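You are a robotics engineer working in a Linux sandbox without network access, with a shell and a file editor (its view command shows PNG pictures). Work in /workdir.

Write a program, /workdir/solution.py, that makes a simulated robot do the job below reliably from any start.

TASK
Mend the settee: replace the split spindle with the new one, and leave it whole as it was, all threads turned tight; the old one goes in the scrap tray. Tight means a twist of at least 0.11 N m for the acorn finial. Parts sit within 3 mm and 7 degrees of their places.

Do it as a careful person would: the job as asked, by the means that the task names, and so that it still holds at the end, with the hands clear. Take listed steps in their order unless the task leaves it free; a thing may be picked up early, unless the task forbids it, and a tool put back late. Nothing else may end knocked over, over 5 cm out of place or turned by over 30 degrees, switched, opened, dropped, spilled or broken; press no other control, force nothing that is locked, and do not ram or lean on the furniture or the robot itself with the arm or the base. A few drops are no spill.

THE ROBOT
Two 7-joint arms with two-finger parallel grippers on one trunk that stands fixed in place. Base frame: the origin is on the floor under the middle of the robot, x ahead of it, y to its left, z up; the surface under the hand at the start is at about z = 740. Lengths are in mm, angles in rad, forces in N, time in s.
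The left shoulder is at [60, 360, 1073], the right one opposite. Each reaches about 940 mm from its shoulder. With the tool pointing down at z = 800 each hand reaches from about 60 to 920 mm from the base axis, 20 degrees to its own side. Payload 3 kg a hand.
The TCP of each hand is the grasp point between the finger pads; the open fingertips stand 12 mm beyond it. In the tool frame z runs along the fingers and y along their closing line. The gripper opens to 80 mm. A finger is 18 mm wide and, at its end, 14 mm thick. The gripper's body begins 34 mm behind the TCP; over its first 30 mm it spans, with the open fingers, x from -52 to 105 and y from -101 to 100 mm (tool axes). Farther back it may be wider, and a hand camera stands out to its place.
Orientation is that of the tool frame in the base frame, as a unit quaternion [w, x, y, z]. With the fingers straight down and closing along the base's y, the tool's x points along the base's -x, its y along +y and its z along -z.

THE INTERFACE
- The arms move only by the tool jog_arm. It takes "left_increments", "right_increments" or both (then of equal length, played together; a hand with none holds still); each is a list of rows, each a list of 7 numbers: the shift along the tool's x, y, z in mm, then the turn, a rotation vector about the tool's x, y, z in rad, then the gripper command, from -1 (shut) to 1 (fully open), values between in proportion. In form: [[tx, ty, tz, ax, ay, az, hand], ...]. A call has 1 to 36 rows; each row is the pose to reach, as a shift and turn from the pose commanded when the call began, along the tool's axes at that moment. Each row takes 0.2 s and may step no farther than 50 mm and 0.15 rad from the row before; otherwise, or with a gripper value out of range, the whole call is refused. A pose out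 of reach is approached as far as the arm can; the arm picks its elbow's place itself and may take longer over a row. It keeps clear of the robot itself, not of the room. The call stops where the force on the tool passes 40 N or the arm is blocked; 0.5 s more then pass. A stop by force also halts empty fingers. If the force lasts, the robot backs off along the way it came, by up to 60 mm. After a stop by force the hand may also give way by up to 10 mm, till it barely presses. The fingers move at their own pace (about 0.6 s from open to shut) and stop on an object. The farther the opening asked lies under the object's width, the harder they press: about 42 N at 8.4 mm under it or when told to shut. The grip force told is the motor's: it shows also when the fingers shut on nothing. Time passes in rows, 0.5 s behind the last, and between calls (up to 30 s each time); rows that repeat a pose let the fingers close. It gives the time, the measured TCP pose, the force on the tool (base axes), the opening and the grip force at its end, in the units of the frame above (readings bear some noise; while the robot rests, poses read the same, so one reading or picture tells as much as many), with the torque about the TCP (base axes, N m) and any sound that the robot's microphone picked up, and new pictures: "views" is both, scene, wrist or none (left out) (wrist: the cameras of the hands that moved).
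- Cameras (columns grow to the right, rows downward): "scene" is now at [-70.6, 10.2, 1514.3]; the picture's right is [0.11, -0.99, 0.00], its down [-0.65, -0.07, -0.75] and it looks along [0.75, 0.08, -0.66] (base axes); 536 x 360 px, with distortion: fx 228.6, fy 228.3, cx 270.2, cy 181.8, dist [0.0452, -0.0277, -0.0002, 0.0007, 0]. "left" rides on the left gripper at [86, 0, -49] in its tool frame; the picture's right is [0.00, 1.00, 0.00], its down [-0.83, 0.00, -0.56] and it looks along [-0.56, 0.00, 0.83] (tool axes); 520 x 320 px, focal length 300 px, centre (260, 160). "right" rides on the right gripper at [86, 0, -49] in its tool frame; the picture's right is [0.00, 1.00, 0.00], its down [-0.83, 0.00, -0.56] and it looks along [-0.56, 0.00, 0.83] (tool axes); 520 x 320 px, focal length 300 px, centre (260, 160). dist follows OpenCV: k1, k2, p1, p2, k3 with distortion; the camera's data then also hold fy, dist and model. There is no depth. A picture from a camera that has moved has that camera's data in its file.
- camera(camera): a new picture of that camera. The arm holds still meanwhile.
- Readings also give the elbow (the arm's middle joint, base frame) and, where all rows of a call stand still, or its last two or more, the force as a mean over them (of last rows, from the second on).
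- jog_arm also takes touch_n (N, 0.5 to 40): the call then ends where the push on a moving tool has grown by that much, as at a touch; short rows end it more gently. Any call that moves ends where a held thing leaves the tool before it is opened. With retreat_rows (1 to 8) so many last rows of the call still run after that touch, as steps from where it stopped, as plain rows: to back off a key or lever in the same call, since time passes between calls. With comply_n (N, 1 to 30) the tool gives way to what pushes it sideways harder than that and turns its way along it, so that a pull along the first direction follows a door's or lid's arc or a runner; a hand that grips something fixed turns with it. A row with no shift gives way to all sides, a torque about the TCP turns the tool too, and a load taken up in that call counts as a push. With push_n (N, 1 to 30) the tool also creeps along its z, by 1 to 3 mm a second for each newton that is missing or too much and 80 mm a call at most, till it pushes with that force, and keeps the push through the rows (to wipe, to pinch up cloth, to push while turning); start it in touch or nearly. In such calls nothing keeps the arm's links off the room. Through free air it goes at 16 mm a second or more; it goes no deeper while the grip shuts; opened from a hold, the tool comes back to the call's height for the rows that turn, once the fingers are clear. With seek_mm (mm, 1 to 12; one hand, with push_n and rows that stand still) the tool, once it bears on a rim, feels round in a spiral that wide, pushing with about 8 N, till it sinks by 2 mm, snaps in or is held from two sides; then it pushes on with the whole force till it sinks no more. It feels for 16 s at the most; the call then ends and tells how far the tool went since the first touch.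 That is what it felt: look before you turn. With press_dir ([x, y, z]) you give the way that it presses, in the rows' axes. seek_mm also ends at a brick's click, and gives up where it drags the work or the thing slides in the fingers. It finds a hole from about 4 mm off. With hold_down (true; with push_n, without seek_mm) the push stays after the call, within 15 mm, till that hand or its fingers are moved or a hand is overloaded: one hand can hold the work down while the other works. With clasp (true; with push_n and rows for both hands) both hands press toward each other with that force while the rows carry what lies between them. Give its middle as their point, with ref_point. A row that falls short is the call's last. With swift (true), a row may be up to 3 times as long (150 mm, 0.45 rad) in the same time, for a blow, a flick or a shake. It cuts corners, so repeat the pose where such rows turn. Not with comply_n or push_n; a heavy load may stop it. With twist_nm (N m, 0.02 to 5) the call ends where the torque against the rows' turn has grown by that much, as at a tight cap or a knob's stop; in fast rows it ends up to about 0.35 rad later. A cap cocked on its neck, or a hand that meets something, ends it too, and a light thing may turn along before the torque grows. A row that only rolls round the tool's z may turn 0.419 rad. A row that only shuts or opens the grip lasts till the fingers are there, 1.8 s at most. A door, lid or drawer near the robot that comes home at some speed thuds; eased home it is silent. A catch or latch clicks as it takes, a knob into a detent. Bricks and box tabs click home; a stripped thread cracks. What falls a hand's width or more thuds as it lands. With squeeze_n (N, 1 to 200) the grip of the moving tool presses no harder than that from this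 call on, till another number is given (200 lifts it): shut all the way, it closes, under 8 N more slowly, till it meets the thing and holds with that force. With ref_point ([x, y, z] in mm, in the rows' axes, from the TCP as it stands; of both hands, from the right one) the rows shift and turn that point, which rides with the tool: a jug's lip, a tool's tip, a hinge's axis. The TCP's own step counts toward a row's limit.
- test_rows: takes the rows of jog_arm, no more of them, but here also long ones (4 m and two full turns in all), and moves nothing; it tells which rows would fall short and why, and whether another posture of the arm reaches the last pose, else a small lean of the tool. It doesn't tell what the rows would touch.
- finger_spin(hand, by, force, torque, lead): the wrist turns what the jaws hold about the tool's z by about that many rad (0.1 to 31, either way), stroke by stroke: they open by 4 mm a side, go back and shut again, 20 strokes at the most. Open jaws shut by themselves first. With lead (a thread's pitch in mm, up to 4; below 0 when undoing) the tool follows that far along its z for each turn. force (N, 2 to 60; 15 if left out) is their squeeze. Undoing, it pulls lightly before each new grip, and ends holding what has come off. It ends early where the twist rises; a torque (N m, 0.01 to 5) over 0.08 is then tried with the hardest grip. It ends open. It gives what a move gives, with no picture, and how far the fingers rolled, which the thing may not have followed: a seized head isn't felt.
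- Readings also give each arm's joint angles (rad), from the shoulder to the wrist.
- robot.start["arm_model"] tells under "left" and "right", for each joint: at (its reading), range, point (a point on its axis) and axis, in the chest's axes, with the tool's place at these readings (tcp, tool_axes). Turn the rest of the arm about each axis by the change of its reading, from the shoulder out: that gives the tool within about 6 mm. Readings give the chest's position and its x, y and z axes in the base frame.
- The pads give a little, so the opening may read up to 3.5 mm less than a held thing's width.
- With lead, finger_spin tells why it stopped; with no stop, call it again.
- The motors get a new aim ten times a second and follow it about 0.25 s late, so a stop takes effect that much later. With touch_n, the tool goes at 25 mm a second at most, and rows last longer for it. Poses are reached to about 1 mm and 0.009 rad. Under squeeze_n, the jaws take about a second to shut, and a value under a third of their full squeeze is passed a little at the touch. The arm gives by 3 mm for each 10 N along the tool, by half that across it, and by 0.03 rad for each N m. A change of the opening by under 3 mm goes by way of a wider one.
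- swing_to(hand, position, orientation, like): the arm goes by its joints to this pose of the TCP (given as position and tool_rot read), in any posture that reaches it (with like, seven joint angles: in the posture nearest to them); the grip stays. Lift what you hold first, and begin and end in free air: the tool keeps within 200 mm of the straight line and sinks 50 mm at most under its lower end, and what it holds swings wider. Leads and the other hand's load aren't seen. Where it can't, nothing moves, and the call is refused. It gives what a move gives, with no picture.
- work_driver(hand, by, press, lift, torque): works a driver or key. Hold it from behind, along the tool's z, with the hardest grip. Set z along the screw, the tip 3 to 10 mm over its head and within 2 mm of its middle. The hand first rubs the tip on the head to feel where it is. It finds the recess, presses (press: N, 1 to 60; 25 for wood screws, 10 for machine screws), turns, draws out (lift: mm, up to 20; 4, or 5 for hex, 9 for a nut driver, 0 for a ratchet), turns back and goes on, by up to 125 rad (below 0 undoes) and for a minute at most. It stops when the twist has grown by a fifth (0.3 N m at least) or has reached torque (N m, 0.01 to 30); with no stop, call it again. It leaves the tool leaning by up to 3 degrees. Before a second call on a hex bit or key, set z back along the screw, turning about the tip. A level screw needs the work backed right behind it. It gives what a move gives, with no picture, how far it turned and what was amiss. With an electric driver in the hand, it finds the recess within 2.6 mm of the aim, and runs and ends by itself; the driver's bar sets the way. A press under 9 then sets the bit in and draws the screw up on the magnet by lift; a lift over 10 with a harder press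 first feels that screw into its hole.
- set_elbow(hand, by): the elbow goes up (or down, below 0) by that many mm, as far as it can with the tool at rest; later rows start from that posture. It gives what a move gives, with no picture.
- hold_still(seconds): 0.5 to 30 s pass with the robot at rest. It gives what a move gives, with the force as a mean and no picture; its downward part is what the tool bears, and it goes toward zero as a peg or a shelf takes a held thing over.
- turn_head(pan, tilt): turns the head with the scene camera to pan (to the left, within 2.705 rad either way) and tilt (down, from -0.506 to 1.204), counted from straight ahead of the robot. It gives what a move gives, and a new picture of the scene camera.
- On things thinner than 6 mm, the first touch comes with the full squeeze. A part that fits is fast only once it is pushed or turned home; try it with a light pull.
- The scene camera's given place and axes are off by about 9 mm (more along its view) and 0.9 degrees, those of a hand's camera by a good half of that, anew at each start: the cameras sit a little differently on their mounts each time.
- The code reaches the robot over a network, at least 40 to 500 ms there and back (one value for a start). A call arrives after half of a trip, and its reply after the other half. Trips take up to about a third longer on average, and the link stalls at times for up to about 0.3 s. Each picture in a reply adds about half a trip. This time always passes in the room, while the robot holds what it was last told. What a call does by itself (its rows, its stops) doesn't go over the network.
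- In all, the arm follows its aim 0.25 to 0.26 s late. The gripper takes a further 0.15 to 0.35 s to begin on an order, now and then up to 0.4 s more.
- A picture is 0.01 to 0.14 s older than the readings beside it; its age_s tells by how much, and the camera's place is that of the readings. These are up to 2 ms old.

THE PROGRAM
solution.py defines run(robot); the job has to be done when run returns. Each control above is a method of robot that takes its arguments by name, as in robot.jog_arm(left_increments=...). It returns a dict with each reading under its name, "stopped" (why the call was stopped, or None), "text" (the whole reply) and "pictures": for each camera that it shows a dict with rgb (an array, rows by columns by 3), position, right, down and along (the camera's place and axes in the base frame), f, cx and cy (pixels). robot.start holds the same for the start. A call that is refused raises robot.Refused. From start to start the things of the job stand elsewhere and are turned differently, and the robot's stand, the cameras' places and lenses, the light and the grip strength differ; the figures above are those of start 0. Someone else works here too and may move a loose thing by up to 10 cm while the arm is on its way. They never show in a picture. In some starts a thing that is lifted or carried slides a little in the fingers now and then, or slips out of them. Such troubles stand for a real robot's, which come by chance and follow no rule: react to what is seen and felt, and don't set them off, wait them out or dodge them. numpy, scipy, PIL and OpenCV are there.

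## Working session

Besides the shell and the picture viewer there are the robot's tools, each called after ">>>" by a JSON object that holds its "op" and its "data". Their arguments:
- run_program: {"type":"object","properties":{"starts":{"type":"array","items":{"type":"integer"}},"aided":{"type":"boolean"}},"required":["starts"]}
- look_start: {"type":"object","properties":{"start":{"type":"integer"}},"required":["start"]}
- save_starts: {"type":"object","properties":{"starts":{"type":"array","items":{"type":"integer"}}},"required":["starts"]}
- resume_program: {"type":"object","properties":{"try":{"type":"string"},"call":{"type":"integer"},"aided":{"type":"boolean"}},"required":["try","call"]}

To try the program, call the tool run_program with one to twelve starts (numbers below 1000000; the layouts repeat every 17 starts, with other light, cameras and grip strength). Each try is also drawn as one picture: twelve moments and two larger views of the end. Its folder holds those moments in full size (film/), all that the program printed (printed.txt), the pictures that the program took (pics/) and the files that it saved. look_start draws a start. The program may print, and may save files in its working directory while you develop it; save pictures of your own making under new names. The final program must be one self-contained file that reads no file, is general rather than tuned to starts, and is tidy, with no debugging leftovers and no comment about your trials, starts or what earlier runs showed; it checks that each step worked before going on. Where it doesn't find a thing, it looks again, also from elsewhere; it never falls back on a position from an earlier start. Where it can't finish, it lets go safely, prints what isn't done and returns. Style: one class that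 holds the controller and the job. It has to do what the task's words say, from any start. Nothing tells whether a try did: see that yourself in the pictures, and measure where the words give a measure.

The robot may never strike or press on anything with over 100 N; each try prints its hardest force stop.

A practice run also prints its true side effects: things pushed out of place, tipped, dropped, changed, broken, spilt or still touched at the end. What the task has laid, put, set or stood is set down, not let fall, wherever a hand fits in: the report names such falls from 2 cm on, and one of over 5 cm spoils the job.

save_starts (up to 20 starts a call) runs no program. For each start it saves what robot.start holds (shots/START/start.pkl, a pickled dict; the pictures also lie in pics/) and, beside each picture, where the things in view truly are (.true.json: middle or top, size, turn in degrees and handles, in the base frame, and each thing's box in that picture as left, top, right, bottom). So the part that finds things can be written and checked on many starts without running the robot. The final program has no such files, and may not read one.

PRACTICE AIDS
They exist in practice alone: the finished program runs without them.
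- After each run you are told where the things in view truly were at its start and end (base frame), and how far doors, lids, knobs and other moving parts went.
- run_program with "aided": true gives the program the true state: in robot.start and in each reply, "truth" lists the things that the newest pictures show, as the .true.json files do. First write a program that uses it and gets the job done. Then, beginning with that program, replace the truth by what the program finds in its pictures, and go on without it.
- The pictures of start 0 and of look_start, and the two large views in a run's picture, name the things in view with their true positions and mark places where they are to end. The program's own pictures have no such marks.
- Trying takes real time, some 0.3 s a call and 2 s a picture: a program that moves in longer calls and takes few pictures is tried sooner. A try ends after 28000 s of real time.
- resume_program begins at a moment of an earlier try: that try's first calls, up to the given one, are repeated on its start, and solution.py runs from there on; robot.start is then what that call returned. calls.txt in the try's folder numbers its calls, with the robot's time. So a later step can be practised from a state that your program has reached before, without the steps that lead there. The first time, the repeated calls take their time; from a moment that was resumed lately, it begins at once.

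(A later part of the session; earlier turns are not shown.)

```bash
cd /workdir && cat src/a_head.py src/b_geom.py src/c_model.py
```

```text
"""Mend the settee: swap its split arm spindle for the new one.

One finial is eased and the other taken off.  That frees the arm rest to be lifted off the
split spindle and swung aside on its post, with the bobbin and the crest rail left in place.
The spindles are swapped, and the same steps are then taken backwards.

Parts are located by fitting a 3-D model of them to the colour edges in the hand cameras'
pictures; the same fit calibrates those cameras.  Lengths are in mm and angles in rad.
"""
from collections import Counter, namedtuple
from functools import lru_cache, partial
from itertools import chain, permutations, product

import cv2
import numpy as np
from numpy.linalg import inv, norm
from scipy import ndimage
from scipy.spatial.transform import Rotation

# ---------------------------------------------------------------------------- geometry

UP = np.array([0.0, 0.0, 1.0])
COMPASS = np.arange(16) * np.pi / 8


def unit(v):
    v = np.asarray(v, float)
    return v / norm(v, axis=-1, keepdims=True)


def wrap(angle):
    return (angle + np.pi) % (2 * np.pi) - np.pi


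def heading_of(v):
    return np.arctan2(v[1], v[0])


def turn(x=0.0, y=0.0, z=0.0):
    """The rotation matrix of a rotation vector."""
    return cv2.Rodrigues(np.array([x, y, z], float))[0]


def frame(position=(0, 0, 0), R=np.eye(3)):
    T = np.eye(4)
    T[:3, :3], T[:3, 3] = R, position
    return T


def nudge(six):
    """The pose change given by a shift and a rotation vector."""
    return frame(six[:3], turn(*six[3:]))


def change(start, end):
    """The shift and rotation vector that lead from one pose to another, in the first's axes."""
    T = inv(start) @ end
    return np.concatenate([T[:3, 3], Rotation.from_matrix(T[:3, :3]).as_rotvec()])


def apply(T, points):
    return np.asarray(points, float) @ T[:3, :3].T + T[:3, 3]


def raised(T, height):
    return frame(T[:3, 3] + height * UP, T[:3, :3])


def backed(T, distance):
    """A tool pose drawn back along its fingers."""
    return T @ frame(-distance * UP)


def tool_at(position, heading, lean=0.0):
    """A tool pose with the fingers down, leant so that they point towards the heading."""
    return frame(position, turn(z=heading) @ turn(y=np.pi - lean))


def upright_over(grasp, place, heading):
    """The tool pose that holds a thing upright at a place, with the hand on a heading."""
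    return frame(place, turn(z=heading + np.pi / 2 - heading_of(grasp[:3, 1]))) @ grasp


def descents(poses):
    """For each tool pose, the run of poses that leads straight down to it."""
    return [[raised(pose, height) for height in (60, 25, 0)] for pose in poses]


def lattice(*axes):
    return np.array(np.meshgrid(*axes, indexing="ij"), float).reshape(len(axes), -1).T


def places_around(centre, span, step):
    """Points on a level square grid."""
    offsets = np.arange(-span, span + 0.1, step)
    return centre + lattice(offsets, offsets, [0])


def ring(radius, height=0.0, count=12):
    a = np.arange(count) * 2 * np.pi / count
    return np.column_stack([radius * np.cos(a), radius * np.sin(a), np.full(count, height)])


# ---------------------------------------------------------------------------- the parts

Shape = namedtuple("Shape", "rings low high rounding holds")
Piece = namedtuple("Piece", "name shape paint pose")
BLUE, PLAIN, WARM, HIDDEN = 1, 0, -1, 9     # the first three: the sign of blue minus red


def lathe(*profile):
    """A turned shape, from (height, radius) pairs."""
    z, r = np.array(profile, float).T
    rings = np.array([ring(radius, height, 24) for height, radius in profile])
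    return Shape(rings, rings.min((0, 1)), rings.max((0, 1)), r.max(),
                 lambda P: np.hypot(P[..., 0], P[..., 1]) <= np.interp(P[..., 2], z, r))


def plank(x, y, z, cut=0.0):
    """A box over three ranges, with its upright corners cut off by so much."""
    (x0, x1), (y0, y1) = sorted(x), sorted(y)
    corners = [(x0, y0), (x1, y0), (x1, y1), (x0, y1)]
    if cut:
        corners = [(x0 + cut, y0), (x1 - cut, y0), (x1, y0 + cut), (x1, y1 - cut),
                   (x1 - cut, y1), (x0 + cut, y1), (x0, y1 - cut), (x0, y0 + cut)]
    rings = np.array([[(*corner, height) for corner in corners] for height in z], float)
    return Shape(rings, rings.min((0, 1)), rings.max((0, 1)), cut,
                 lambda P: np.minimum(P[..., 0] - x0, x1 - P[..., 0])
                 + np.minimum(P[..., 1] - y0, y1 - P[..., 1]) >= cut)


def parts(shape, paint, places=((0, 0, 0),), R=np.eye(3)):
    return [(shape, paint, frame(place, R)) for place in places]


def spindle(paint):
    body = lathe((-23, 7.5), (-19.2, 7.5), (-15.8, 6), (-6, 9.5), (6, 9.5), (15.8, 6),
                 (19.2, 7.5), (23, 7.5))
    return (parts(body, paint) + parts(lathe((-34, 2.6), (-32.5, 4), (-23, 4)), WARM)
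            + parts(lathe((23, 4), (32.5, 4), (34, 2.6)), WARM))


# The settee's origin lies under the middle of its seat; x runs to its right, y to its back.
SIDES = {"left": -1, "right": 1}
SEAT_TOP, TENON, PITCH = 84, 11, 1.25
LEG = lathe((0, 6), (40, 10.7), (51, 7.4), (57.5, 9.7), (68, 9.7))
STUB = lathe((0, 8.3), (3.6, 8.3), (7, 6.4), (14, 10.6), (21.5, 11), (39, 6.4), (42.5, 8.4),
             (46, 8.4))
ROD = lathe((0, 5.9), (4, 5.9), (8, 4.8), (39, 7.9), (69, 7.9), (100, 4.8), (104, 5.9), (108, 5.9))
BOBBIN = lathe((0, 9), (3.7, 9), (7.5, 6.9), (18.4, 9.9), (31.6, 9.9), (42.5, 6.9), (46.3, 9),
               (50, 9))
FINIAL = lathe((-20, 10.5), (-16, 10.5), (-12.4, 8.6), (-7.5, 14), (4.3, 14), (15, 3))
PARTS = {
    "settee": parts(plank((-122, 122), (-56, 56), (68, SEAT_TOP)), BLUE)
    + parts(LEG, BLUE, lattice([-100, 100], [-42, 42], [0]))
    + parts(lathe((-42, 3.9), (42, 3.9)), BLUE, lattice([-100, 100], [0], [36]), turn(x=np.pi / 2))
    + parts(lathe((-100, 3.9), (100, 3.9)), BLUE, [(0, 0, 36)], turn(y=np.pi / 2))
    + parts(ROD, BLUE, lattice([-63, -21, 21, 63], [40], [SEAT_TOP]))
    + parts(STUB, BLUE, lattice([-105, 105], [40], [SEAT_TOP]))
    + parts(lathe((130, 4), (222, 4)), PLAIN, lattice([-105, 105], [40], [0])),
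    "crest rail": parts(plank((-127, 127), (-11, 11), (-11, 11)), BLUE),
    "split spindle": spindle(PLAIN),
    "new spindle": spindle(BLUE),
    "scrap tray": parts(plank((-65, 65), (-2, 2), (0, 26)), HIDDEN, lattice([0], [-48, 48], [0]))
    + parts(plank((-2, 2), (-50, 50), (0, 26)), HIDDEN, lattice([-63, 63], [0], [0])),
}
SEATS = {"crest rail": frame((0, 40, 203))}     # where each part sits on the whole settee
for word, sign in SIDES.items():
    for kind, made_of, y, z in (
            ("spindle", spindle(BLUE), -40, 107),
            ("arm rest", parts(plank((-13, 13), (-96, 16), (-6, 6), 7), BLUE), 40, 136),
            ("bobbin", parts(BOBBIN, WARM), 40, 142),
            ("finial", parts(FINIAL, WARM), 40, 234)):
        PARTS[f"{word} {kind}"] = made_of
        SEATS[f"{word} {kind}"] = frame((105 * sign, y, z))

# Marks are groups of (cue, weight, points): what a thing's pictures should show, and where.
SETTEE_MARKS = (
    ("blue", 1.0, np.vstack([lattice([-100, -35, 35, 100], [-40, 25], [80]),
                             lattice([-110, -55, 0, 55, 110], [40], [203]),
                             lattice([-63, -21, 21, 63], [40], [140]),
                             lattice([-105, 105], [-35, 10], [136])])),
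    ("yellow", 0.8, lattice([-105, 105], [40], [167, 230])),
    ("blue", -0.5, np.vstack([lattice([-150, 150], [-40, 40], [76]),
                              lattice([-70, 70], [-85, 85], [76])])))
TRAY_RIM = np.vstack([lattice(np.linspace(-50, 50, 6), [-45, 45], [18]),
                      lattice([-60, 60], np.linspace(-35, 35, 5), [18])])
TRAY_MARKS = (("dark", 1.0, TRAY_RIM), ("dark", -0.5, TRAY_RIM[::2] * (1.4, 1.5, 0)),
              ("dark", -0.4, lattice([-25, 25], [-10, 10], [4])))
SHEET, SHEET_LEAN = plank((0, 150), (-240, 240), (-100, 310)), frame(R=turn(y=0.52))
SHEET_FOOT = lattice([0], np.linspace(-195, 195, 14), [0])
SHEET_MARKS = (("paper", 0.7, apply(SHEET_LEAN, SHEET_FOOT + 8 * UP)),
               ("paper", 0.3, apply(SHEET_LEAN, lattice([0], [-200, -100, 0, 100, 200], [60, 140, 220]))),
               ("paper", -0.8, SHEET_FOOT - (9, 0, 0)), ("paper", -0.2, lattice([5], [-230, 230], [0])))
SPOT_MARKS = (("bare", 1.0, np.vstack([ring(12, count=4), ring(35, count=10), ring(60, count=16)])),)
SPINDLE_CORE = np.vstack([lattice([0], [0], [-20, -11, 11, 20]), ring(6, count=4)])
SPINDLE_HALO = np.vstack([ring(17, -15, 6), ring(17, 15, 6), lattice([0], [0], [-42, 42])])
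SPINDLE_TIPS = lattice([0], [0], [-31, -27, 27, 31])
NEW_MARKS = (("blue", 1.0, SPINDLE_CORE), ("blue", -0.7, SPINDLE_HALO), ("wood", 0.3, SPINDLE_TIPS))
SPLIT_MARKS = (("wood", 1.0, SPINDLE_TIPS), ("wood", -0.7, SPINDLE_HALO),
               ("blue", -0.5, SPINDLE_CORE), ("dark", 0.3, SPINDLE_CORE))
FINIAL_MARKS = (("yellow", 1.0, np.vstack([ring(8, -18, 4), ring(11, -2, 6), [(0, 0, 11)]])),
                ("yellow", -0.7, np.vstack([ring(20, -2, 8), ring(13, 14, 4), ring(6, -26, 3)])))
MARKS = {"new spindle": NEW_MARKS, "split spindle": SPLIT_MARKS,
         "left finial": FINIAL_MARKS, "right finial": FINIAL_MARKS}
```

```bash
cd /workdir && cat src/d_vision.py src/e_arm.py
```

```text
# ---------------------------------------------------------------------------- pictures

View = namedtuple("View", "camera rgb tone cues pose focal centre dist blinds")


def colour_cues(rgb):
    """Maps, from 0 to 1, of what is blue, yellow, bare wood, paper, a dark line or plain table."""
    rgb = cv2.GaussianBlur(rgb, (0, 0), 0.7) + 8
    greyish = np.ptp(rgb, axis=2) < 0.3 * rgb.max(2)
    cast = np.median(unit(rgb[greyish]), axis=0) if greyish.any() else np.ones(3)
    red, green, blue = np.moveaxis(rgb / cast, 2, 0)
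    chroma = (blue - red) / (blue + red)
    light = rgb.mean(2)
    bright = np.log(light / np.median(light))
    shade = 1 - light / cv2.morphologyEx(light, cv2.MORPH_CLOSE, np.ones((17, 17)))
    cues = {"blue": (chroma - 0.07) / 0.09,
            "yellow": np.minimum(-chroma - 0.25, (green - blue) / (green + blue) - 0.17) / 0.1,
            "wood": (-chroma - 0.08) / 0.12,
            "paper": np.minimum(bright / 0.5, 2 - np.abs(chroma) / 0.08),
            "dark": shade / 0.5,
            "bare": 2 - np.max([np.abs(chroma) / 0.06, shade / 0.12, np.abs(bright) / 0.45], axis=0)}
    return {name: np.clip(cue, 0, 1).astype(np.float32) for name, cue in cues.items()}


def make_view(camera, picture, blinds=()):
    """A picture with its camera's data; blinds are pieces that block the sight."""
    rgb = picture["rgb"].astype(np.float32)
    axes = np.column_stack([picture["right"], picture["down"], picture["along"]])
    return View(camera, rgb, rgb[..., 2] - rgb[..., 0], colour_cues(rgb),
                frame(picture["position"], Rotation.from_matrix(axes).as_matrix()),
                np.array([picture["f"], picture.get("fy", picture["f"])]),
                np.array([picture["cx"], picture["cy"]]) - 0.5,
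                np.array(picture.get("dist", np.zeros(5)), float), list(blinds))


def project(view, points):
    """The pixels of points; those behind the camera fall far outside the picture."""
    local = (np.asarray(points, float) - view.pose[:3, 3]) @ view.pose[:3, :3]
    flat = local[..., :2] / np.maximum(local[..., 2:], 1e-3)
    if view.dist.any():
        r2 = np.minimum((flat ** 2).sum(-1, keepdims=True), 2.5)
        flat = flat * (1 + view.dist[0] * r2 + view.dist[1] * r2 ** 2 + view.dist[4] * r2 ** 3)
    return flat * view.focal + view.centre


def rays(view, pixels):
    """The directions in which pixels look."""
    flat = (np.asarray(pixels, float).reshape(-1, 2) - view.centre) / view.focal
    if view.dist.any():
        flat = cv2.undistortPoints(flat[:, None], np.eye(3), view.dist)[:, 0]
    return np.column_stack([flat, np.ones(len(flat))]) @ view.pose[:3, :3].T


def in_picture(view, pixels, border=0):
    rows, columns = view.tone.shape
    return ((pixels >= border) & (pixels <= np.array([columns, rows]) - 1 - border)).all(-1)


def sample(image, pixels):
    return ndimage.map_coordinates(image, [pixels[..., 1], pixels[..., 0]], order=1, mode="nearest")


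def first_hits(eye, ways, pieces):
    """For each ray, the number of the piece that it meets first (or -1), and how far along."""
    which, depth = np.full(len(ways), -1), np.full(len(ways), np.inf)
    for number, piece in enumerate(pieces):
        R = piece.pose[:3, :3]
        local = ways @ R + 1e-12
        start = np.broadcast_to((eye - piece.pose[:3, 3]) @ R, local.shape)
        a, b = (piece.shape.low - start) / local, (piece.shape.high - start) / local
        enter, leave = np.minimum(a, b).max(1), np.maximum(a, b).min(1)
        near = np.flatnonzero((enter < leave) & (enter > 0) & (enter < depth))
        along = enter[near, None] + (leave - enter)[near, None] * np.linspace(0, 1, 20)
        inside = piece.shape.holds(start[near, None] + along[..., None] * local[near, None])
        met = np.where(inside, along, np.inf).min(1)
        nearer = met < depth[near]
        which[near[nearer]], depth[near[nearer]] = number, met[nearer]
    return which, depth


def body_of(name):
    return vertices([Piece(name, *part) for part in PARTS[name]])


def right_way_up(name, grasp):
    """A grasp on a part; the end of a spindle that is nearer the fingertips counts as its foot."""
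    return frame(R=turn(x=np.pi)) @ grasp if "spindle" in name and grasp[2, 2] > 0 else grasp


def attitudes(name):
    """How a turned part can rest on the table: the height of its origin, and its turns."""
    body, headings = body_of(name), COMPASS[:8 if "spindle" in name else 16]
    return [(-body[:, 2].min(), [np.eye(3)]),
            (body[:, 0].max(), [turn(z=a) @ turn(y=np.pi / 2) for a in headings])]


def vertices(pieces):
    return np.vstack([apply(piece.pose, piece.shape.rings.reshape(-1, 3)) for piece in pieces])


def covered(view, pieces):
    """A mask of the pixels that the pieces and the view's blinds cover, with a small margin."""
    mask = np.zeros(view.tone.shape, np.uint8)
    for piece in list(pieces) + view.blinds:
        corners = vertices([piece])
        if ((corners - view.pose[:3, 3]) @ view.pose[:3, 2]).min() > 1:
            hull = cv2.convexHull(np.clip(project(view, corners), -9e3, 9e3).astype(np.int32))
            cv2.fillConvexPoly(mask, hull, 1)
    return cv2.dilate(mask, np.ones((9, 9))) > 0


def sweep(views, marks, places, turns, known=()):
    """The best score of the marks at each place, and the turn that gives it.

    Pixels covered by the known pieces have no say.
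    """
    sums = np.zeros((2, len(marks), len(turns), len(places)), np.float32)
    for view in views:
        free = np.pad(~covered(view, known), 1)
        for m, (cue, _, points) in enumerate(marks):
            maps = np.array([np.pad(view.cues[cue], 1) * free, free])
            for t, R in enumerate(turns):
                pixels = project(view, places + (points @ R.T)[:, None]) + 1.5
                column, row = np.clip(pixels, 0, np.array(free.shape[::-1]) - 1).astype(int).T
                sums[:, m, t] += maps[:, row, column].mean(2)
    scores = np.tensordot([weight for _, weight, _ in marks], sums[0] / (sums[1] + 0.3), 1)
    return scores.max(0), np.array(turns)[scores.argmax(0)]


def peaks(views, marks, places, turns, known=(), count=1):
    """The best scores of a sweep, well apart from each other, each with its pose."""
    scores, best_turns = sweep(views, marks, places, turns, known)
    found = []
    for _ in range(count):
        k = scores.argmax()
        found.append((scores[k], frame(places[k], best_turns[k])))
        scores[norm(places - places[k], axis=1) < 50] = -np.inf
    return found


def rim_edges(piece, eye):
    """The mesh edges that lie on a piece's outline, as pairs of vertex numbers."""
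    rings = piece.shape.rings
    eye = (eye - piece.pose[:3, 3]) @ piece.pose[:3, :3]
    normals = np.cross(np.roll(rings, -1, 1)[:-1] - rings[:-1], rings[1:] - rings[:-1])
    faces = np.vstack([eye[2] < rings[:1, :, 2], ((eye - rings[:-1]) * normals).sum(-1) > 0,
                       eye[2] > rings[-1:, :, 2]])
    number = np.arange(rings[..., 0].size).reshape(rings.shape[:2])
    around = faces[:-1] != faces[1:]
    upward = (faces != np.roll(faces, 1, 1))[1:-1]
    return np.vstack([np.column_stack([number[around], np.roll(number, -1, 1)[around]]),
                      np.column_stack([number[:-1][upward], number[1:][upward]])])


def outline(view, pieces, spacing=2.5):
    """Points on the model's visible colour edges.

    Each has its mesh edge, its share along that, its pixel, the outward normal there,
    the number of its piece, and the sign of the step in tone from outside to inside.
    """
    eye = view.pose[:3, 3]
    starts = np.cumsum([0] + [piece.shape.rings[..., 0].size for piece in pieces])
    found = [rim_edges(piece, eye) + start for piece, start in zip(pieces, starts)]
    edges = np.vstack(found)
    owner = np.repeat(np.arange(len(pieces)), [len(part) for part in found])
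    corners = vertices(pieces)
    span = np.diff(project(view, corners[edges]), axis=1)[:, 0]
    total = np.cumsum(np.minimum(norm(span, axis=1), 900))
    marks = np.arange(spacing / 2, total[-1], spacing)
    k = np.searchsorted(total, marks)
    share = ((total[k] - marks) / np.diff(total, prepend=0)[k])[:, None]
    pixels = project(view, corners[edges[k, 0]] * share + corners[edges[k, 1]] * (1 - share))
    keep = in_picture(view, pixels, 4)
    k, share, pixels = k[keep], share[keep], pixels[keep]
    normals = unit(span[k]) @ [[0, 1], [-1, 0]]
    beside = pixels + np.array([-3.0, -0.8, 0.8, 3.0])[:, None, None] * normals
    scene = list(pieces) + view.blinds
    hits = first_hits(eye, rays(view, beside), scene)[0].reshape(4, -1)
    flip = hits[1] != owner[k]
    normals[flip], hits[:, flip] = -normals[flip], hits[::-1, flip]
    paint = np.array([piece.paint for piece in scene] + [PLAIN])[hits]
    keep = ((hits[1] == owner[k]) & (paint[1] != paint[2]) & (paint != HIDDEN).all(0)
            & (paint[0] == paint[1]) & (paint[2] == paint[3]))
    return (edges[k][keep], share[keep], pixels[keep], normals[keep], owner[k][keep],
            np.sign(paint[1] - paint[2])[keep])


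def edge_offsets(view, pixels, normals, signs, reach):
    """How far out along each normal the expected step in tone lies, and how strong it is."""
    steps = np.arange(-reach - 3, reach + 3.1, 0.5)
    line = pixels[:, None] + steps[:, None] * normals[:, None]
    across = (normals @ [[0, 1], [-1, 0]])[:, None]
    tone = sum(sample(view.tone, line + side * across) for side in (-1, 0, 1)) / 3
    slope = -2 * signs[:, None] * ndimage.gaussian_filter1d(tone, 1.6, axis=1, order=1)
    merit = slope * np.exp(-0.5 * (steps / reach) ** 2)
    k = merit[:, 6:-6].argmax(1) + 6
    before, peak, after = (slope[np.arange(len(k)), k + side] for side in (-1, 0, 1))
    nudge = np.clip(0.5 * (before - after) / np.minimum(before - 2 * peak + after, -1e-6), -1, 1)
    real = peak + 0.05 * np.abs(peak) >= np.maximum(before, after)
    return steps[k] + 0.5 * nudge, np.where(real, peak, 0)


Fit = namedtuple("Fit", "x found expected")


def fit_model(build, spread, reaches):
    """Find the numbers x, each within about its spread of 0, for which the model matches.

    build(x) gives the pieces and the views.  The result counts, for each name of a piece,
    the outline points that were expected and those that were found.
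    """
    def misfits(x):
        pieces, views = build(x)
        corners, out = vertices(pieces), []
        for view, (edges, share, normals, seen) in zip(views, matches):
            points = corners[edges[:, 0]] * share + corners[edges[:, 1]] * (1 - share)
            out.append(((project(view, points) - seen) * normals).sum(1))
        return np.concatenate(out)

    x = np.zeros(len(spread))
    for reach in reaches:
        (pieces, views), matches, strengths, names = build(x), [], [], []
        for view in views:
            edges, share, pixels, normals, owner, signs = outline(view, pieces)
            offset, strength = edge_offsets(view, pixels, normals, signs, reach)
            matches.append((edges, share, normals, pixels + offset[:, None] * normals))
            strengths.extend(strength)
            names.extend(pieces[number].name for number in owner)
        trust = np.clip((np.array(strengths) - 2.5) / 8, 0, 1)
        for _ in range(3):
            miss = misfits(x)
            slopes = np.column_stack([misfits(x + 0.01 * step) - miss
                                      for step in np.diag(spread)]) / 0.01
            weight = trust / (1 + (miss / (0.3 * reach)) ** 2) / (0.5 * reach) ** 2
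            x = x - spread * np.linalg.solve((slopes.T * weight) @ slopes + np.eye(len(x)),
                                             slopes.T @ (weight * miss) + x / spread)
    good = (np.array(strengths) > 3.5) & (np.abs(misfits(x)) < 1.5)
    return Fit(x, Counter(name for name, found in zip(names, good) if found), Counter(names))


def match(fit, *names):
    """The share of the named things' outline that was found."""
    return sum(fit.found[name] for name in names) / (sum(fit.expected[name] for name in names) + 5)


# ---------------------------------------------------------------------------- the arms

HANDS = ("left", "right")
CAMERA_AT, CAMERA_DIP = np.array([86.0, 0.0, -49.0]), 0.9725    # the dip with the fingers down
PALM = np.vstack([lattice([-14, 14], np.linspace(-89, 89, 11), [-48, -70, -91], [14]),
                  lattice([-39], [-6, 6], [-52, -72], [13]),
                  lattice([0], [-62, 62], [-128], [34]),
                  [(90, 0, -58, 24), (55, 0, -65, 20), (0, 0, -135, 50), (0, 0, -210, 55)]])
FINGER = np.array([(-3, 7, 5, 7), (3, 7, 5, 7), (0, 9, -6, 10), (0, 12, -17, 12), (0, 14, -28, 13)])
HAND_BULK = (plank((-12, 12), (-55, 55), (-34, 12)), plank((-52, 112), (-30, 30), (-110, -34)),
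             plank((-30, 30), (-103, 103), (-165, -34)), lathe((-330, 65), (-100, 65)))
HAND_SWEEP = lathe((-300, 120), (12, 120))      # the room that a hand needs to roll in


def other_hand(hand):
    return HANDS[hand == "left"]


def hand_balls(opening):
    """Balls (x, y, z, radius) that cover a hand, in its tool frame."""
    finger = FINGER + (0, opening / 2, 0, 0)
    return np.vstack([PALM, finger, finger * (1, -1, 1, 1)])


def balls_of(pieces):
    """Balls that cover turned pieces."""
    return np.array([(*apply(piece.pose, (0, 0, z)), r) for piece in pieces
                     for r, _, z in piece.shape.rings[:, 0]]).reshape(-1, 4)


def gaps(centres, radii, pieces):
    """How far each ball stays from the nearest piece."""
    nearest = np.full(centres.shape[:-1], np.inf)
    for piece in pieces:
        low, high, rounding = piece.shape.low, piece.shape.high, piece.shape.rounding
        out = np.abs(apply(inv(piece.pose), centres) - (low + high) / 2) - (high - low) / 2
        aside = norm(np.maximum(out[..., :2] + rounding, 0), axis=-1) - rounding
        nearest = np.minimum(nearest, np.hypot(np.maximum(aside, 0), np.maximum(out[..., 2], 0)))
    return nearest - radii


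def hand_gaps(poses, opening, pieces):
    """How far a hand stays from some pieces, in each of some tool poses."""
    balls = hand_balls(opening)
    return np.array([gaps(apply(pose, balls[:, :3]), balls[:, 3], pieces).min() for pose in poses])


def hand_pieces(pose):
    return [Piece("hand", shape, HIDDEN, pose) for shape in HAND_BULK]


def viewpoint(target, distance, heading, dip):
    """The tool pose whose camera looks at a point along a heading, so far below the horizon."""
    along = turn(z=heading) @ (np.cos(dip), 0, -np.sin(dip))
    return tool_at(target - distance * along, heading, CAMERA_DIP - dip) @ frame(-CAMERA_AT)


def rolls(angle, lead, grip):
    """Rows that roll the tool about its z and go along it by the lead with each turn."""
    return [[0, 0, lead * a / (2 * np.pi), 0, 0, a, grip]
            for a in np.linspace(0, angle, int(abs(angle) / 0.415) + 2)[1:]]


def forward(model, q):
    """Joint points, joint axes and tool poses for a batch of joint angles (chest frame)."""
    R, t = np.tile(np.eye(3), (len(q), 1, 1)), np.zeros((len(q), 3))
    points, axes = [], []
    for j, (point, axis) in enumerate(zip(np.array(model["point"]), unit(model["axis"]))):
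        points.append(R @ point + t)
        axes.append(R @ axis)
        R = R @ Rotation.from_rotvec(np.outer(q[:, j] - model["at"][j], axis)).as_matrix()
        t = points[-1] - R @ point
    tools = np.tile(np.eye(4), (len(q), 1, 1))
    tools[:, :3, :3], tools[:, :3, 3] = R @ np.array(model["tool_axes"]).T, R @ model["tcp"] + t
    return np.stack(points, 1), np.stack(axes, 1), tools


def inverse(model, poses):
    """Elbow-up joint angles for a batch of tool poses (chest frame), and their ease.

    The ease is the angle left to the nearest limit or singular posture; -1 out of reach.
    """
    low, high = np.array(model["range"]).T
    bearing = heading_of((poses[:, :3, 3] - model["point"][0]).T)
    heading = heading_of(poses[:, :2, 1].T) - np.pi / 2
    sense, middle = np.sign(model["axis"][0][2]), (low[6] + high[6]) / 2
    q = np.tile([0.0, 0.2, 0.0, 1.7, 0.0, 1.2, 0.0], (len(poses), 1))
    q[:, 0], q[:, 6] = bearing * sense, middle + wrap((bearing - heading) * sense - middle)
    for step in range(36):
        points, axes, tools = forward(model, q)
        twist = Rotation.from_matrix(poses[:, :3, :3] @ tools[:, :3, :3].transpose(0, 2, 1))
        error = np.hstack([(poses - tools)[:, :3, 3] / 400, twist.as_rotvec()])
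        J = np.concatenate([np.cross(axes, tools[:, None, :3, 3] - points) / 400, axes], 2)
        solver = J @ inv(J.transpose(0, 2, 1) @ J + 1e-3 * np.eye(6))
        pull = -q * [0.0, 0.0, 0.5, 0.0, 0.08, 0.0, 0.0] * (step < 28)
        move = pull + np.einsum("nji,ni->nj", solver, error - np.einsum("nji,nj->ni", J, pull))
        q = np.clip(q + np.clip(move, -0.3, 0.3), low + 0.05, high - 0.05)
    low[3], high[3], low[5] = 0.5, 2.88, 0.12
    ease = np.minimum(q - low, high - q).min(1)
    return q, np.where(norm(error, axis=1) < 3e-3, ease, -1)
```

```bash
cd /workdir && cat src/f_control.py src/g_find.py
```

```text
# ---------------------------------------------------------------------------- the job

TABLE = 740.0
HOMES = {hand: tool_at((400, -500 * sign, 1160), 0.85 * sign) for hand, sign in SIDES.items()}
HOVER = 60          # the hand waits this far from a grasp while it takes its last look
CLUTTER = 40        # the height allowed for things on the table that are not in the model
BERTH = 28          # the room kept around everything while travelling
REACH = 775         # from the shoulder, with the fingers straight down over a finial
WOUND = 2.55        # the wrist rolls this far to either side in a stroke
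TIGHT = 0.135       # N m, with a margin over the twist that the finials need
ATTEMPTS = 6        # at each step
SWUNG = 0.9         # the arm rest stands aside by this angle

# Spreads: how far a thing may be from where it is thought to be (shifts, then turns).
SLID = (6, 6, 0, 0, 0, 0.04)
RISEN = (0, 0, 3, 0, 0, 0)
MOUNT = (4, 4, 4, 0.01, 0.01, 0.01)


class Mender:
    """The controller of both arms, a model of the things on the table, and the job."""

    def __init__(self, robot):
        self.robot, self.now = robot, robot.start
        self.arms = robot.start["arm_model"]
        self.aims = {hand: self.tool(hand) for hand in HANDS}
        self.grips = {hand: 1.0 for hand in HANDS}
        self.hand = "right"         # the one that is at work
        self.holder = None          # the other one, while it holds the settee down
        self.table = TABLE
        self.poses = {f"{camera} camera": np.eye(4) for camera in ("scene", *HANDS)}
        self.parents = {}           # for each known thing: "settee", a hand, or None for the table
        self.sign = 0               # the side of the split spindle
        self.arm_rest = self.bobbin = self.finial = self.far_finial = self.socket = None
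        self.first_place = None     # where the settee belongs
        self.failures = 0           # of the step under way; each makes the choices more varied
        self.chance = np.random.default_rng(0)
        self.sheet = []             # the instruction sheet behind the work, as an obstacle

    # ------------------------------------------------------------------------ moving

    def call(self, control, **arguments):
        self.now = getattr(self.robot, control)(**arguments)
        return self.now["stopped"]

    def tool(self, hand):
        w, x, y, z = self.now[f"{hand}_tool_rot"]
        return frame(self.now[f"{hand}_position"], Rotation.from_quat([x, y, z, w]).as_matrix())

    def opening(self, hand):
        return self.now[f"{hand}_opening"]

    def chest(self):
        return frame(self.now["chest position"], np.transpose(self.now["chest axes"]))

    def from_shoulder(self, hand, point):
        return point - apply(self.chest(), self.arms[hand]["point"][0])

    def solve(self, hand, poses):
        return inverse(self.arms[hand], inv(self.chest()) @ np.reshape(poses, (-1, 4, 4)))

    def play(self, rows, **options):
        """Run rows of the working hand; False if they were stopped or fell short."""
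        hand = self.hand
        stopped = self.call("jog_arm", **{f"{hand}_increments": np.array(rows).tolist()}, **options)
        arrived = not stopped and "out of reach" not in self.now["text"]
        self.aims[hand] = self.aims[hand] @ nudge(rows[-1][:6]) if arrived else self.tool(hand)
        self.grips[hand] = rows[-1][6]
        return arrived

    def glide(self, *poses, step=30, **options):
        """Move the tool in straight lines through the poses; False if it was stopped."""
        path = [self.aims[self.hand]]
        for pose in poses:
            start, move = path[-1], change(path[-1], pose)
            count = int(max(norm(move[:3]), norm(move[3:]) * 250) / step) + 1
            path += [start @ nudge(move * k / count) for k in range(1, count + 1)]
        return all(self.play([[*change(self.aims[self.hand], pose), self.grips[self.hand]]
                              for pose in path[first:first + 36]], **options)
                   for first in range(1, len(path), 36))

    def settle(self, pose):
        """Move to a pose, and work off what the arm falls short by."""
        for _ in range(4):
            if not self.glide(pose, step=15):
                raise RuntimeError("the hand was stopped on its way")
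            error = change(pose, self.tool(self.hand))
            if norm(error[:3]) < 0.6 and norm(error[3:]) < 0.006:
                return
            self.aims[self.hand] = pose @ nudge(0.6 * error)

    def grip(self, opening):
        self.play([[0, 0, 0, 0, 0, 0, opening / 40 - 1]])

    def wrist(self):
        """How far the wrist is rolled about the tool's z, from the middle of its range."""
        model = self.arms[self.hand]
        sense = np.sign(np.dot(model["axis"][6], model["tool_axes"][2]))
        return sense * (self.now[f"{self.hand}_joint angles"][6] - np.mean(model["range"][6]))

    def roll(self, angle, lead=PITCH, **options):
        """Turn the shut fingers clockwise, following a thread; False if that was stopped."""
        return self.play(rolls(angle, lead, -1), **options)

    def regrip(self, wrist):
        """Loosen the fingers round a finial, wind the wrist to an angle, and shut them again."""
        rows = [[0, 0, 0, 0, 0, 0, 0]] + rolls(wrist - self.wrist(), 0, 0)
        if not self.play(rows + [[*rows[-1][:6], -1]]) or not 23 < self.opening(self.hand) < 30:
            raise RuntimeError("the fingers did not close on the finial")

    def room(self, hand, q, balls, obstacles):
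        """The tool poses at some joint angles, and the gap of each ball of the hand and forearm."""
        points, axes, tools = forward(self.arms[hand], q)
        forearm = np.hstack([np.linspace(points[:, 3], points[:, 5], 5, axis=1),
                             points[:, 5:6] + axes[:, 5:6] * [[-78], [78]]])
        forearm, tools = apply(self.chest(), forearm), self.chest() @ tools
        centres = balls[:, :3] @ tools[:, :3, :3].transpose(0, 2, 1) + tools[:, None, :3, 3]
        return tools, gaps(np.hstack([centres, forearm]), np.append(balls[:, 3], [65] * 4 + [56, 52, 52]), obstacles)

    def rate(self, hand, options, opening, without=(), clutter=0, least=1.5):
        """The cost of each option, a run of tool poses; infinite where the hand can't follow it."""
        options = np.array(options)
        count, length = options.shape[:2]
        q, ease = self.solve(hand, options)
        ease = ease.reshape(count, length).min(1)
        smooth = (np.abs(np.diff(q.reshape(count, length, 7), axis=1)) < 1.3).all((1, 2))
        able = (ease > 0.12) & smooth
        costs = np.full(count, np.inf)
        if able.any():
            gap = self.room(hand, q[np.repeat(able, length)], hand_balls(opening),
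                            self.obstacles(hand, without, clutter))[1].reshape(able.sum(), -1)
            tight = (np.clip(1 - gap / (least + 20), 0, 1) ** 3).sum(1) / length
            strain = np.clip(1 - ease[able] / 0.6, 0, 1) ** 2
            costs[able] = np.where(gap.min(1) > least, tight + 3 * strain, np.inf)
        across = np.maximum(SIDES[hand] * options[:, -1, 1, 3] - 100, 0) / 150
        return costs + across + 0.4 * self.failures * self.chance.random(count)

    def choose(self, options, opening, costs=0.0, hands=None, **limits):
        """Put the hand to work that has the cheapest option, and give that option's number."""
        hands = hands or self.free_hands()
        totals = np.array([self.rate(hand, options, opening, **limits) + costs
                           + 0.2 * (hand != self.hand) for hand in hands])
        if not np.isfinite(totals).any():
            raise RuntimeError("no hand can get there")
        which, number = np.unravel_index(totals.argmin(), totals.shape)
        self.use(hands[which])
        return number

    def route(self, goal):
        """Joint angles and tool poses to swing through, clear of everything, up to a goal."""
        hand = self.hand
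        held = [piece._replace(pose=inv(self.tool(hand)) @ piece.pose)
                for piece in self.pieces(self.held())]
        balls = np.vstack([hand_balls(self.opening(hand)), balls_of(held)])
        obstacles = self.obstacles(hand, self.held(), CLUTTER)
        poses = [self.tool(hand), goal]
        poses += [away(pose, distance) for pose in poses for away in (raised, backed)
                  for distance in (50, 130, 250)]
        poses += [tool_at((480, -150 * SIDES[hand], 1170), 0)] + ([] if held else [HOMES[hand]])
        q, ease = self.solve(hand, poses)
        if ease[1] < 0:
            raise RuntimeError("the place is out of reach")
        q[0] = self.now[f"{hand}_joint angles"]
        needs = np.full(len(q), float(BERTH))
        needs[:2] = np.minimum(self.room(hand, q[:2], balls, obstacles)[1].min(1) - 2, BERTH)

        @lru_cache(None)
        def clear(a, b, widening):
            way = np.linspace(q[a], q[b], int(np.abs(q[a] - q[b]).max() / 0.05) + 8)
            tools, gap = self.room(hand, way, balls, obstacles)
            path = tools[:, :3, 3]
            need = np.minimum(needs[a] + widening * norm(path - path[0], axis=1),
                              needs[b] + widening * norm(path - path[-1], axis=1))
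            bulge = norm(path - np.linspace(path[0], path[-1], len(path)), axis=1).max()
            return ((gap.min(1) >= np.minimum(need, BERTH)).all() and bulge < 180
                    and path[:, 2].min() > path[[0, -1], 2].min() - 35)

        stops = [k for k in range(2, len(q)) if ease[k] > 0.1]
        places = np.array(poses)[:, :3, 3]
        lengths = norm(q[:, None] - q, axis=2) + norm(places[:, None] - places, axis=2) / 200 + 1
        ways = [(0, *between, 1) for count in range(4) for between in permutations(stops, count)]
        ways.sort(key=lambda way: lengths[way[:-1], way[1:]].sum())
        for widening, way in product((0.08, 0.025), ways):
            if all(clear(a, b, widening) for a, b in zip(way, way[1:])):
                return [(q[k], poses[k]) for k in way[1:]]
        raise RuntimeError("there is no free way for the arm")

    def go(self, goal):
        """Travel to a pose in free air."""
        if (np.abs(change(self.tool(self.hand), goal)) < (1, 1, 1, 0.01, 0.01, 0.01)).all():
            return
        for q, pose in self.route(goal):
            x, y, z, w = Rotation.from_matrix(pose[:3, :3]).as_quat().tolist()
            stopped = self.call("swing_to", hand=self.hand, position=pose[:3, 3].tolist(),
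                                orientation=[w, x, y, z], like=q.tolist())
            self.aims[self.hand] = self.tool(self.hand)
            if stopped:
                raise RuntimeError(stopped)

    def free_hands(self):
        return [self.hand] if self.holder or self.held() else HANDS

    def use(self, hand):
        """Change over to a hand, if the other one is free to go home."""
        if hand != self.hand and hand in self.free_hands():
            self.go(HOMES[self.hand])
            self.hand = hand

    # ------------------------------------------------------------------------ the model

    def base_of(self, parent, poses):
        return self.tool(parent) if parent in HANDS else poses.get(parent, np.eye(4))

    def where(self, name, poses=None):
        poses = poses or self.poses
        return self.base_of(self.parents[name], poses) @ poses[name]

    def note(self, name, pose, parent=None):
        """Record a thing's pose (base frame), and what it moves with."""
        self.poses[name], self.parents[name] = inv(self.base_of(parent, self.poses)) @ pose, parent

    def held(self):
        return [name for name, parent in self.parents.items() if parent == self.hand]

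    def fitted(self):
        return ["settee"] + [name for name, parent in self.parents.items() if parent == "settee"]

    def pieces(self, names, poses=None):
        places = {name: self.where(name, poses) for name in names}
        return [Piece(name, shape, paint, place @ offset) for name, place in places.items()
                for shape, paint, offset in PARTS[name]]

    def others(self, names, poses=None):
        return self.pieces([name for name in self.parents if name not in names], poses)

    def obstacles(self, hand, without=(), clutter=0):
        """The known things, the table, the other hand, and the unknown room around the work."""
        wide, tall = (-3000, 3000), (0, self.table + 255)
        blocks = [plank(wide, wide, (0, self.table + clutter) if self.parents else tall)]
        if self.parents:
            corners = vertices(self.others([]))
            low, high = corners.min(0), corners.max(0)
            blocks.append(plank((high[0] + (160 if self.sheet else 75), 3000), wide, tall))
            for margin, heights in ((200, (0, self.table + 110)), (400, tall)):
                blocks += [plank(wide, (high[1] + margin, 3000), heights),
                           plank(wide, (-3000, low[1] - margin), heights)]
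        other = self.tool(other_hand(hand)) if hand == self.hand else HOMES[self.hand]
        return (self.others(without) + self.sheet + hand_pieces(other)
                + [Piece("room", block, HIDDEN, np.eye(4)) for block in blocks])

    # ------------------------------------------------------------------------ looking

    def picture(self, camera=None):
        camera = camera or self.hand
        picture, blinds = self.robot.camera(camera=camera)["pictures"][camera], []
        if camera in HANDS:
            half = self.opening(camera) / 2
            blinds = [Piece("finger", plank((-12, 12), (side * (half - 2), side * (half + 32)), (-45, 14)),
                            HIDDEN, self.tool(camera)) for side in (-1, 1)]
        if self.holder:
            blinds += hand_pieces(self.tool(other_hand(camera)))
        return make_view(f"{camera} camera", picture, blinds)

    def look(self, target, distance, heading, dip):
        """A picture of a point, from as near to the wished viewpoint as the hand gets."""
        tweaks = lattice([0, 0.3, 0.7], [0, -0.4, 0.4, -0.9, 0.9, -1.5, 1.5], [0, -0.2, 0.25, 0.55])
        poses = [viewpoint(target, distance * (1 + far), heading + aside, min(dip + down, 1.5))
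                 for far, aside, down in tweaks]
        eyes = np.array([apply(pose, CAMERA_AT) for pose in poses])
        hidden = first_hits(eyes, target - eyes, self.others(self.held()))[1] < 0.8
        costs = np.abs(tweaks) @ (2, 1, 2) + 1.5 * hidden
        self.go(poses[self.choose([[pose] for pose in poses], self.opening(self.hand), costs,
                                  [self.hand], without=self.held(), clutter=CLUTTER, least=BERTH)])
        view = self.picture()
        return view._replace(blinds=view.blinds + [piece._replace(paint=HIDDEN)
                                                   for piece in self.pieces(self.held())])

    def look_around(self, target, distance, *angles):
        """Pictures from (heading, dip) pairs, the headings counted from the arm's own bearing."""
        bearing = heading_of(self.from_shoulder(self.hand, target))
        return [self.look(target, distance, bearing + aside, dip) for aside, dip in angles]

    def mounted(self, views, poses=None):
        return [view._replace(pose=view.pose @ (poses or self.poses)[view.camera]) for view in views]

    def refit(self, views, spreads, reaches=(14, 7, 4, 2)):
        """Correct the poses of things, or the mounts of cameras, by some views."""
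        table = np.array(list(spreads.values()), float)
        absent = [name for name in self.held() if name not in spreads]

        def corrected(x):
            moves, poses = np.zeros_like(table), dict(self.poses)
            moves[table > 0] = x
            for name, move in zip(spreads, moves):
                T = poses[name]
                poses[name] = (T @ nudge(move) if self.parents.get(name) == "settee"
                               else frame(T[:3, 3] + move[:3], turn(*move[3:]) @ T[:3, :3]))
            return poses

        def build(x):
            poses = corrected(x)
            return self.others(absent, poses), self.mounted(views, poses)

        fit = fit_model(build, table[table > 0], reaches)
        self.poses = corrected(fit.x)
        return fit

    def search(self, views, marks, places, turns, without, count=1):
        return peaks(self.mounted(views), marks, places, turns,
                     self.others([*without, *self.held()]), count)

    def table_places(self, step):
        places = lattice(np.arange(260, 940, step), np.arange(-520, 520, step), [self.table])
        return places[gaps(places, 0, self.sheet) > 0]

    def overviews(self):
        """Fresh pictures of the whole table, then of its parts from other places."""
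        for hand in sorted(HANDS, key=lambda hand: hand != self.hand):
            self.use(hand)
            self.go(HOMES[self.hand])
        yield [self.picture(camera) for camera in ("scene", *HANDS)]
        for x, y in ((700, 0), (600, -250), (600, 250), (420, 0)):
            self.use("left" if y > 0 else "right")
            yield self.look_around(np.array([x, y, self.table]), 480, (-0.5, 1.1), (0.5, 1.3))

    # ------------------------------------------------------------------------ finding things

    def follow_settee(self, views, spreads=None):
        """Fit the settee to wide views, with a search if it has moved far; False if that fails."""
        spreads, before = {"settee": SLID, **(spreads or {})}, dict(self.poses)
        for span in (0, 130):
            if span:
                places = places_around(before["settee"][:3, 3], span, 6.5)
                [(_, pose)] = self.search(views, SETTEE_MARKS, places,
                                          [turn(z=a) for a in np.arange(72) * np.pi / 36], self.fitted())
                self.note("settee", pose)
            if match(self.refit(views, spreads), "settee", "crest rail") > 0.6:
                if self.first_place is not None and norm((self.poses["settee"] - before["settee"])[:3, 3]) > 35:
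                    self.first_place = self.poses["settee"] @ inv(before["settee"]) @ self.first_place
                return True
            self.poses = dict(before)
        return False

    def find_settee(self):
        """Find the settee and calibrate both hand cameras on it; gives the views taken."""
        self.parents, self.sheet = {}, []
        for views in self.overviews():
            [(score, pose)] = self.search(views, SETTEE_MARKS, self.table_places(16),
                                          [turn(z=a) for a in np.arange(24) * np.pi / 12], [])
            if score > 0.6:
                break
        else:
            raise RuntimeError("the settee is nowhere to be seen")
        self.note("settee", pose)
        for name, seat in SEATS.items():
            self.note(name, pose @ seat, "settee")
        standing, views = (6, 6, 3, 0, 0, 0.04), []
        for hand, sign in SIDES.items():
            self.use(hand)
            wide = self.look_around(apply(self.where("settee"), (0, 0, 130)), 350,
                                    (-0.6 * sign, 0.9), (0, 1.35), (0.8 * sign, 0.75))
            if not self.follow_settee(wide, {"settee": standing, f"{hand} camera": MOUNT}):
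                raise RuntimeError("what was seen is not the settee")
            views += wide + [self.look_at_settee((105 * sign, 40, 200), 160, 0.4 * sign, 0.6),
                             self.look_at_settee((105 * sign, -30, 110), 170, 0.8 * sign, 0.35)]
        fit = self.refit(views, {"settee": standing, "left camera": MOUNT, "right camera": MOUNT},
                         (6, 4, 2, 2))
        if match(fit, "settee", "crest rail") < 0.65:
            raise RuntimeError("the views of the settee do not agree")
        self.table = self.where("settee")[2, 3]
        return views

    def find_sheet(self, views):
        places = lattice(np.arange(650, 1100, 8), np.arange(-400, 600, 25), [self.table])
        [(score, pose)] = self.search(views, SHEET_MARKS, places,
                                      [turn(z=a) for a in np.arange(-5, 6) * 0.05], [])
        if score > 0.25:
            self.sheet = [Piece("sheet", SHEET, HIDDEN, pose @ frame((-10, 0, 0)) @ SHEET_LEAN)]

    def facing(self):
        """The heading of someone who stands before the settee."""
        return heading_of(self.where("settee")[:3, 1])

    def look_at_settee(self, point, distance, aside, dip):
        return self.look(apply(self.where("settee"), point), distance, self.facing() + aside, dip)

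    def blueness(self, views, name):
        """How blue a spindle looks, where the views show it."""
        pieces, values = self.others([]), []
        for view in self.mounted(views):
            pixels = project(view, apply(self.where(name), lattice([0], [0], range(-9, 10, 3))))
            pixels = pixels[in_picture(view, pixels, 3)]
            hits = first_hits(view.pose[:3, 3], rays(view, pixels), pieces + view.blinds)[0]
            own = [0 <= hit < len(pieces) and pieces[hit].name == name for hit in hits]
            values.extend(sample(view.cues["blue"], pixels[own]))
        if len(values) < 3:
            raise RuntimeError(f"the {name} is hidden")
        return np.mean(values)

    def find(self, name, views=None):
        """Find a loose thing: in the views given or near its last place, then anywhere."""
        if views is None:
            last = np.append(self.where(name)[:2, 3], self.table)
            self.nearer_hand(last)
            views = self.look_around(last, 380, (-0.4, 1.1), (0.5, 1.25))
        for seen in chain([views], self.overviews()):
            if name == "scrap tray":
                guesses = self.search(seen, TRAY_MARKS, self.table_places(8),
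                                      [turn(z=a) for a in np.arange(12) * np.pi / 12], [name], 3)
            else:
                guesses = self.search_part(seen, name, self.table_places(6), 2)
            if any(score > 0.15 and self.examine(name, pose) for score, pose in guesses):
                return
        raise RuntimeError(f"the {name} is nowhere to be seen")

    def search_part(self, views, name, places, count=1):
        """The best scores and poses for a part that stands or lies at one of some places."""
        return sorted((guess for height, turns in attitudes(name) for guess in self.search(
            views, MARKS[name], places + height * UP, turns, [name, "scrap tray"], count)),
            key=lambda guess: -guess[0])

    def nearer_hand(self, point):
        self.use(min(HANDS, key=lambda hand: norm(self.from_shoulder(hand, point))
                     + 100 * (hand != self.hand)))

    def examine(self, name, guess):
        """Take a closer look at what may be a loose thing, and note it; False if it is not."""
        self.nearer_hand(guess[:3, 3])
        self.note(name, guess)
        if name == "scrap tray":
            return self.follow_tray(self.look_around(guess[:3, 3], 340, (0, 1.3)))
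        views = self.look_around(guess[:3, 3], 230, (-0.55, 0.75), (0.55, 0.75))
        places = places_around(np.append(guess[:2, 3], self.table), 36, 3)
        fits = []
        for _, pose in self.search_part(views, name, places):
            self.note(name, pose)
            fit = self.refit(views, {name: (6, 6, 2, 0, 0, 0.15 * self.lies(name))}, (7, 4, 2))
            fits.append((match(fit, name), self.where(name)))
        share, pose = max(fits, key=lambda fit: fit[0])
        self.note(name, pose)
        return share > 0.55

    def lies(self, name):
        return abs(self.where(name)[2, 2]) < 0.5

    def follow_tray(self, views):
        """Correct the place of the tray by some views; False if it is not about there."""
        guess = self.where("scrap tray")
        turns = [turn(z=a) @ guess[:3, :3] for a in np.arange(-6, 7) * 0.05]
        [(score, pose)] = self.search(views, TRAY_MARKS, places_around(guess[:3, 3], 30, 2), turns,
                                      ["scrap tray"])
        if score > 0.35:
            self.note("scrap tray", pose)
        return score > 0.35

    def free_spots(self):
        """Bare places on the table, near the settee, where the finial can wait; the best first."""
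        post = self.where(self.finial)[:3, 3]
        middle = apply(self.where("settee"), (100 * self.sign, -120, 0))
        views = self.mounted(self.look_around(middle, 480, (-0.4, 1.2), (0.4, 1.35)))
        places = places_around(middle, 270, 30)
        bare = sweep(views, SPOT_MARKS, places, [np.eye(3)], self.others([]))[0]
        apart = gaps(places + 20 * UP, 0, self.others([]))
        good = (bare > bare.max() - 0.12) & (bare > 0.6) & (apart > 80)
        if not good.any():
            raise RuntimeError("there is no free place for the finial")
        costs = norm(places - post, axis=1) / 200 - 5 * bare - np.minimum(apart, 140) / 60
        return places[good][np.argsort(costs[good])[:90]]

    def survey(self):
        views = self.find_settee()
        blue = {word: self.blueness(views, f"{word} spindle") for word in SIDES}
        split, sound = sorted(blue, key=blue.get)
        if blue[sound] - blue[split] < 0.4:
            raise RuntimeError("it is unclear which spindle is split")
        self.sign, self.socket = SIDES[split], SEATS[f"{split} spindle"]
        self.arm_rest, self.bobbin = f"{split} arm rest", f"{split} bobbin"
        self.finial, self.far_finial = f"{split} finial", f"{sound} finial"
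        self.note("split spindle", self.where(f"{split} spindle"), "settee")
        del self.parents[f"{split} spindle"]
        self.first_place = self.where("settee")
        self.find_sheet(views)
        self.find("scrap tray", views)
        self.find("new spindle", views)
```

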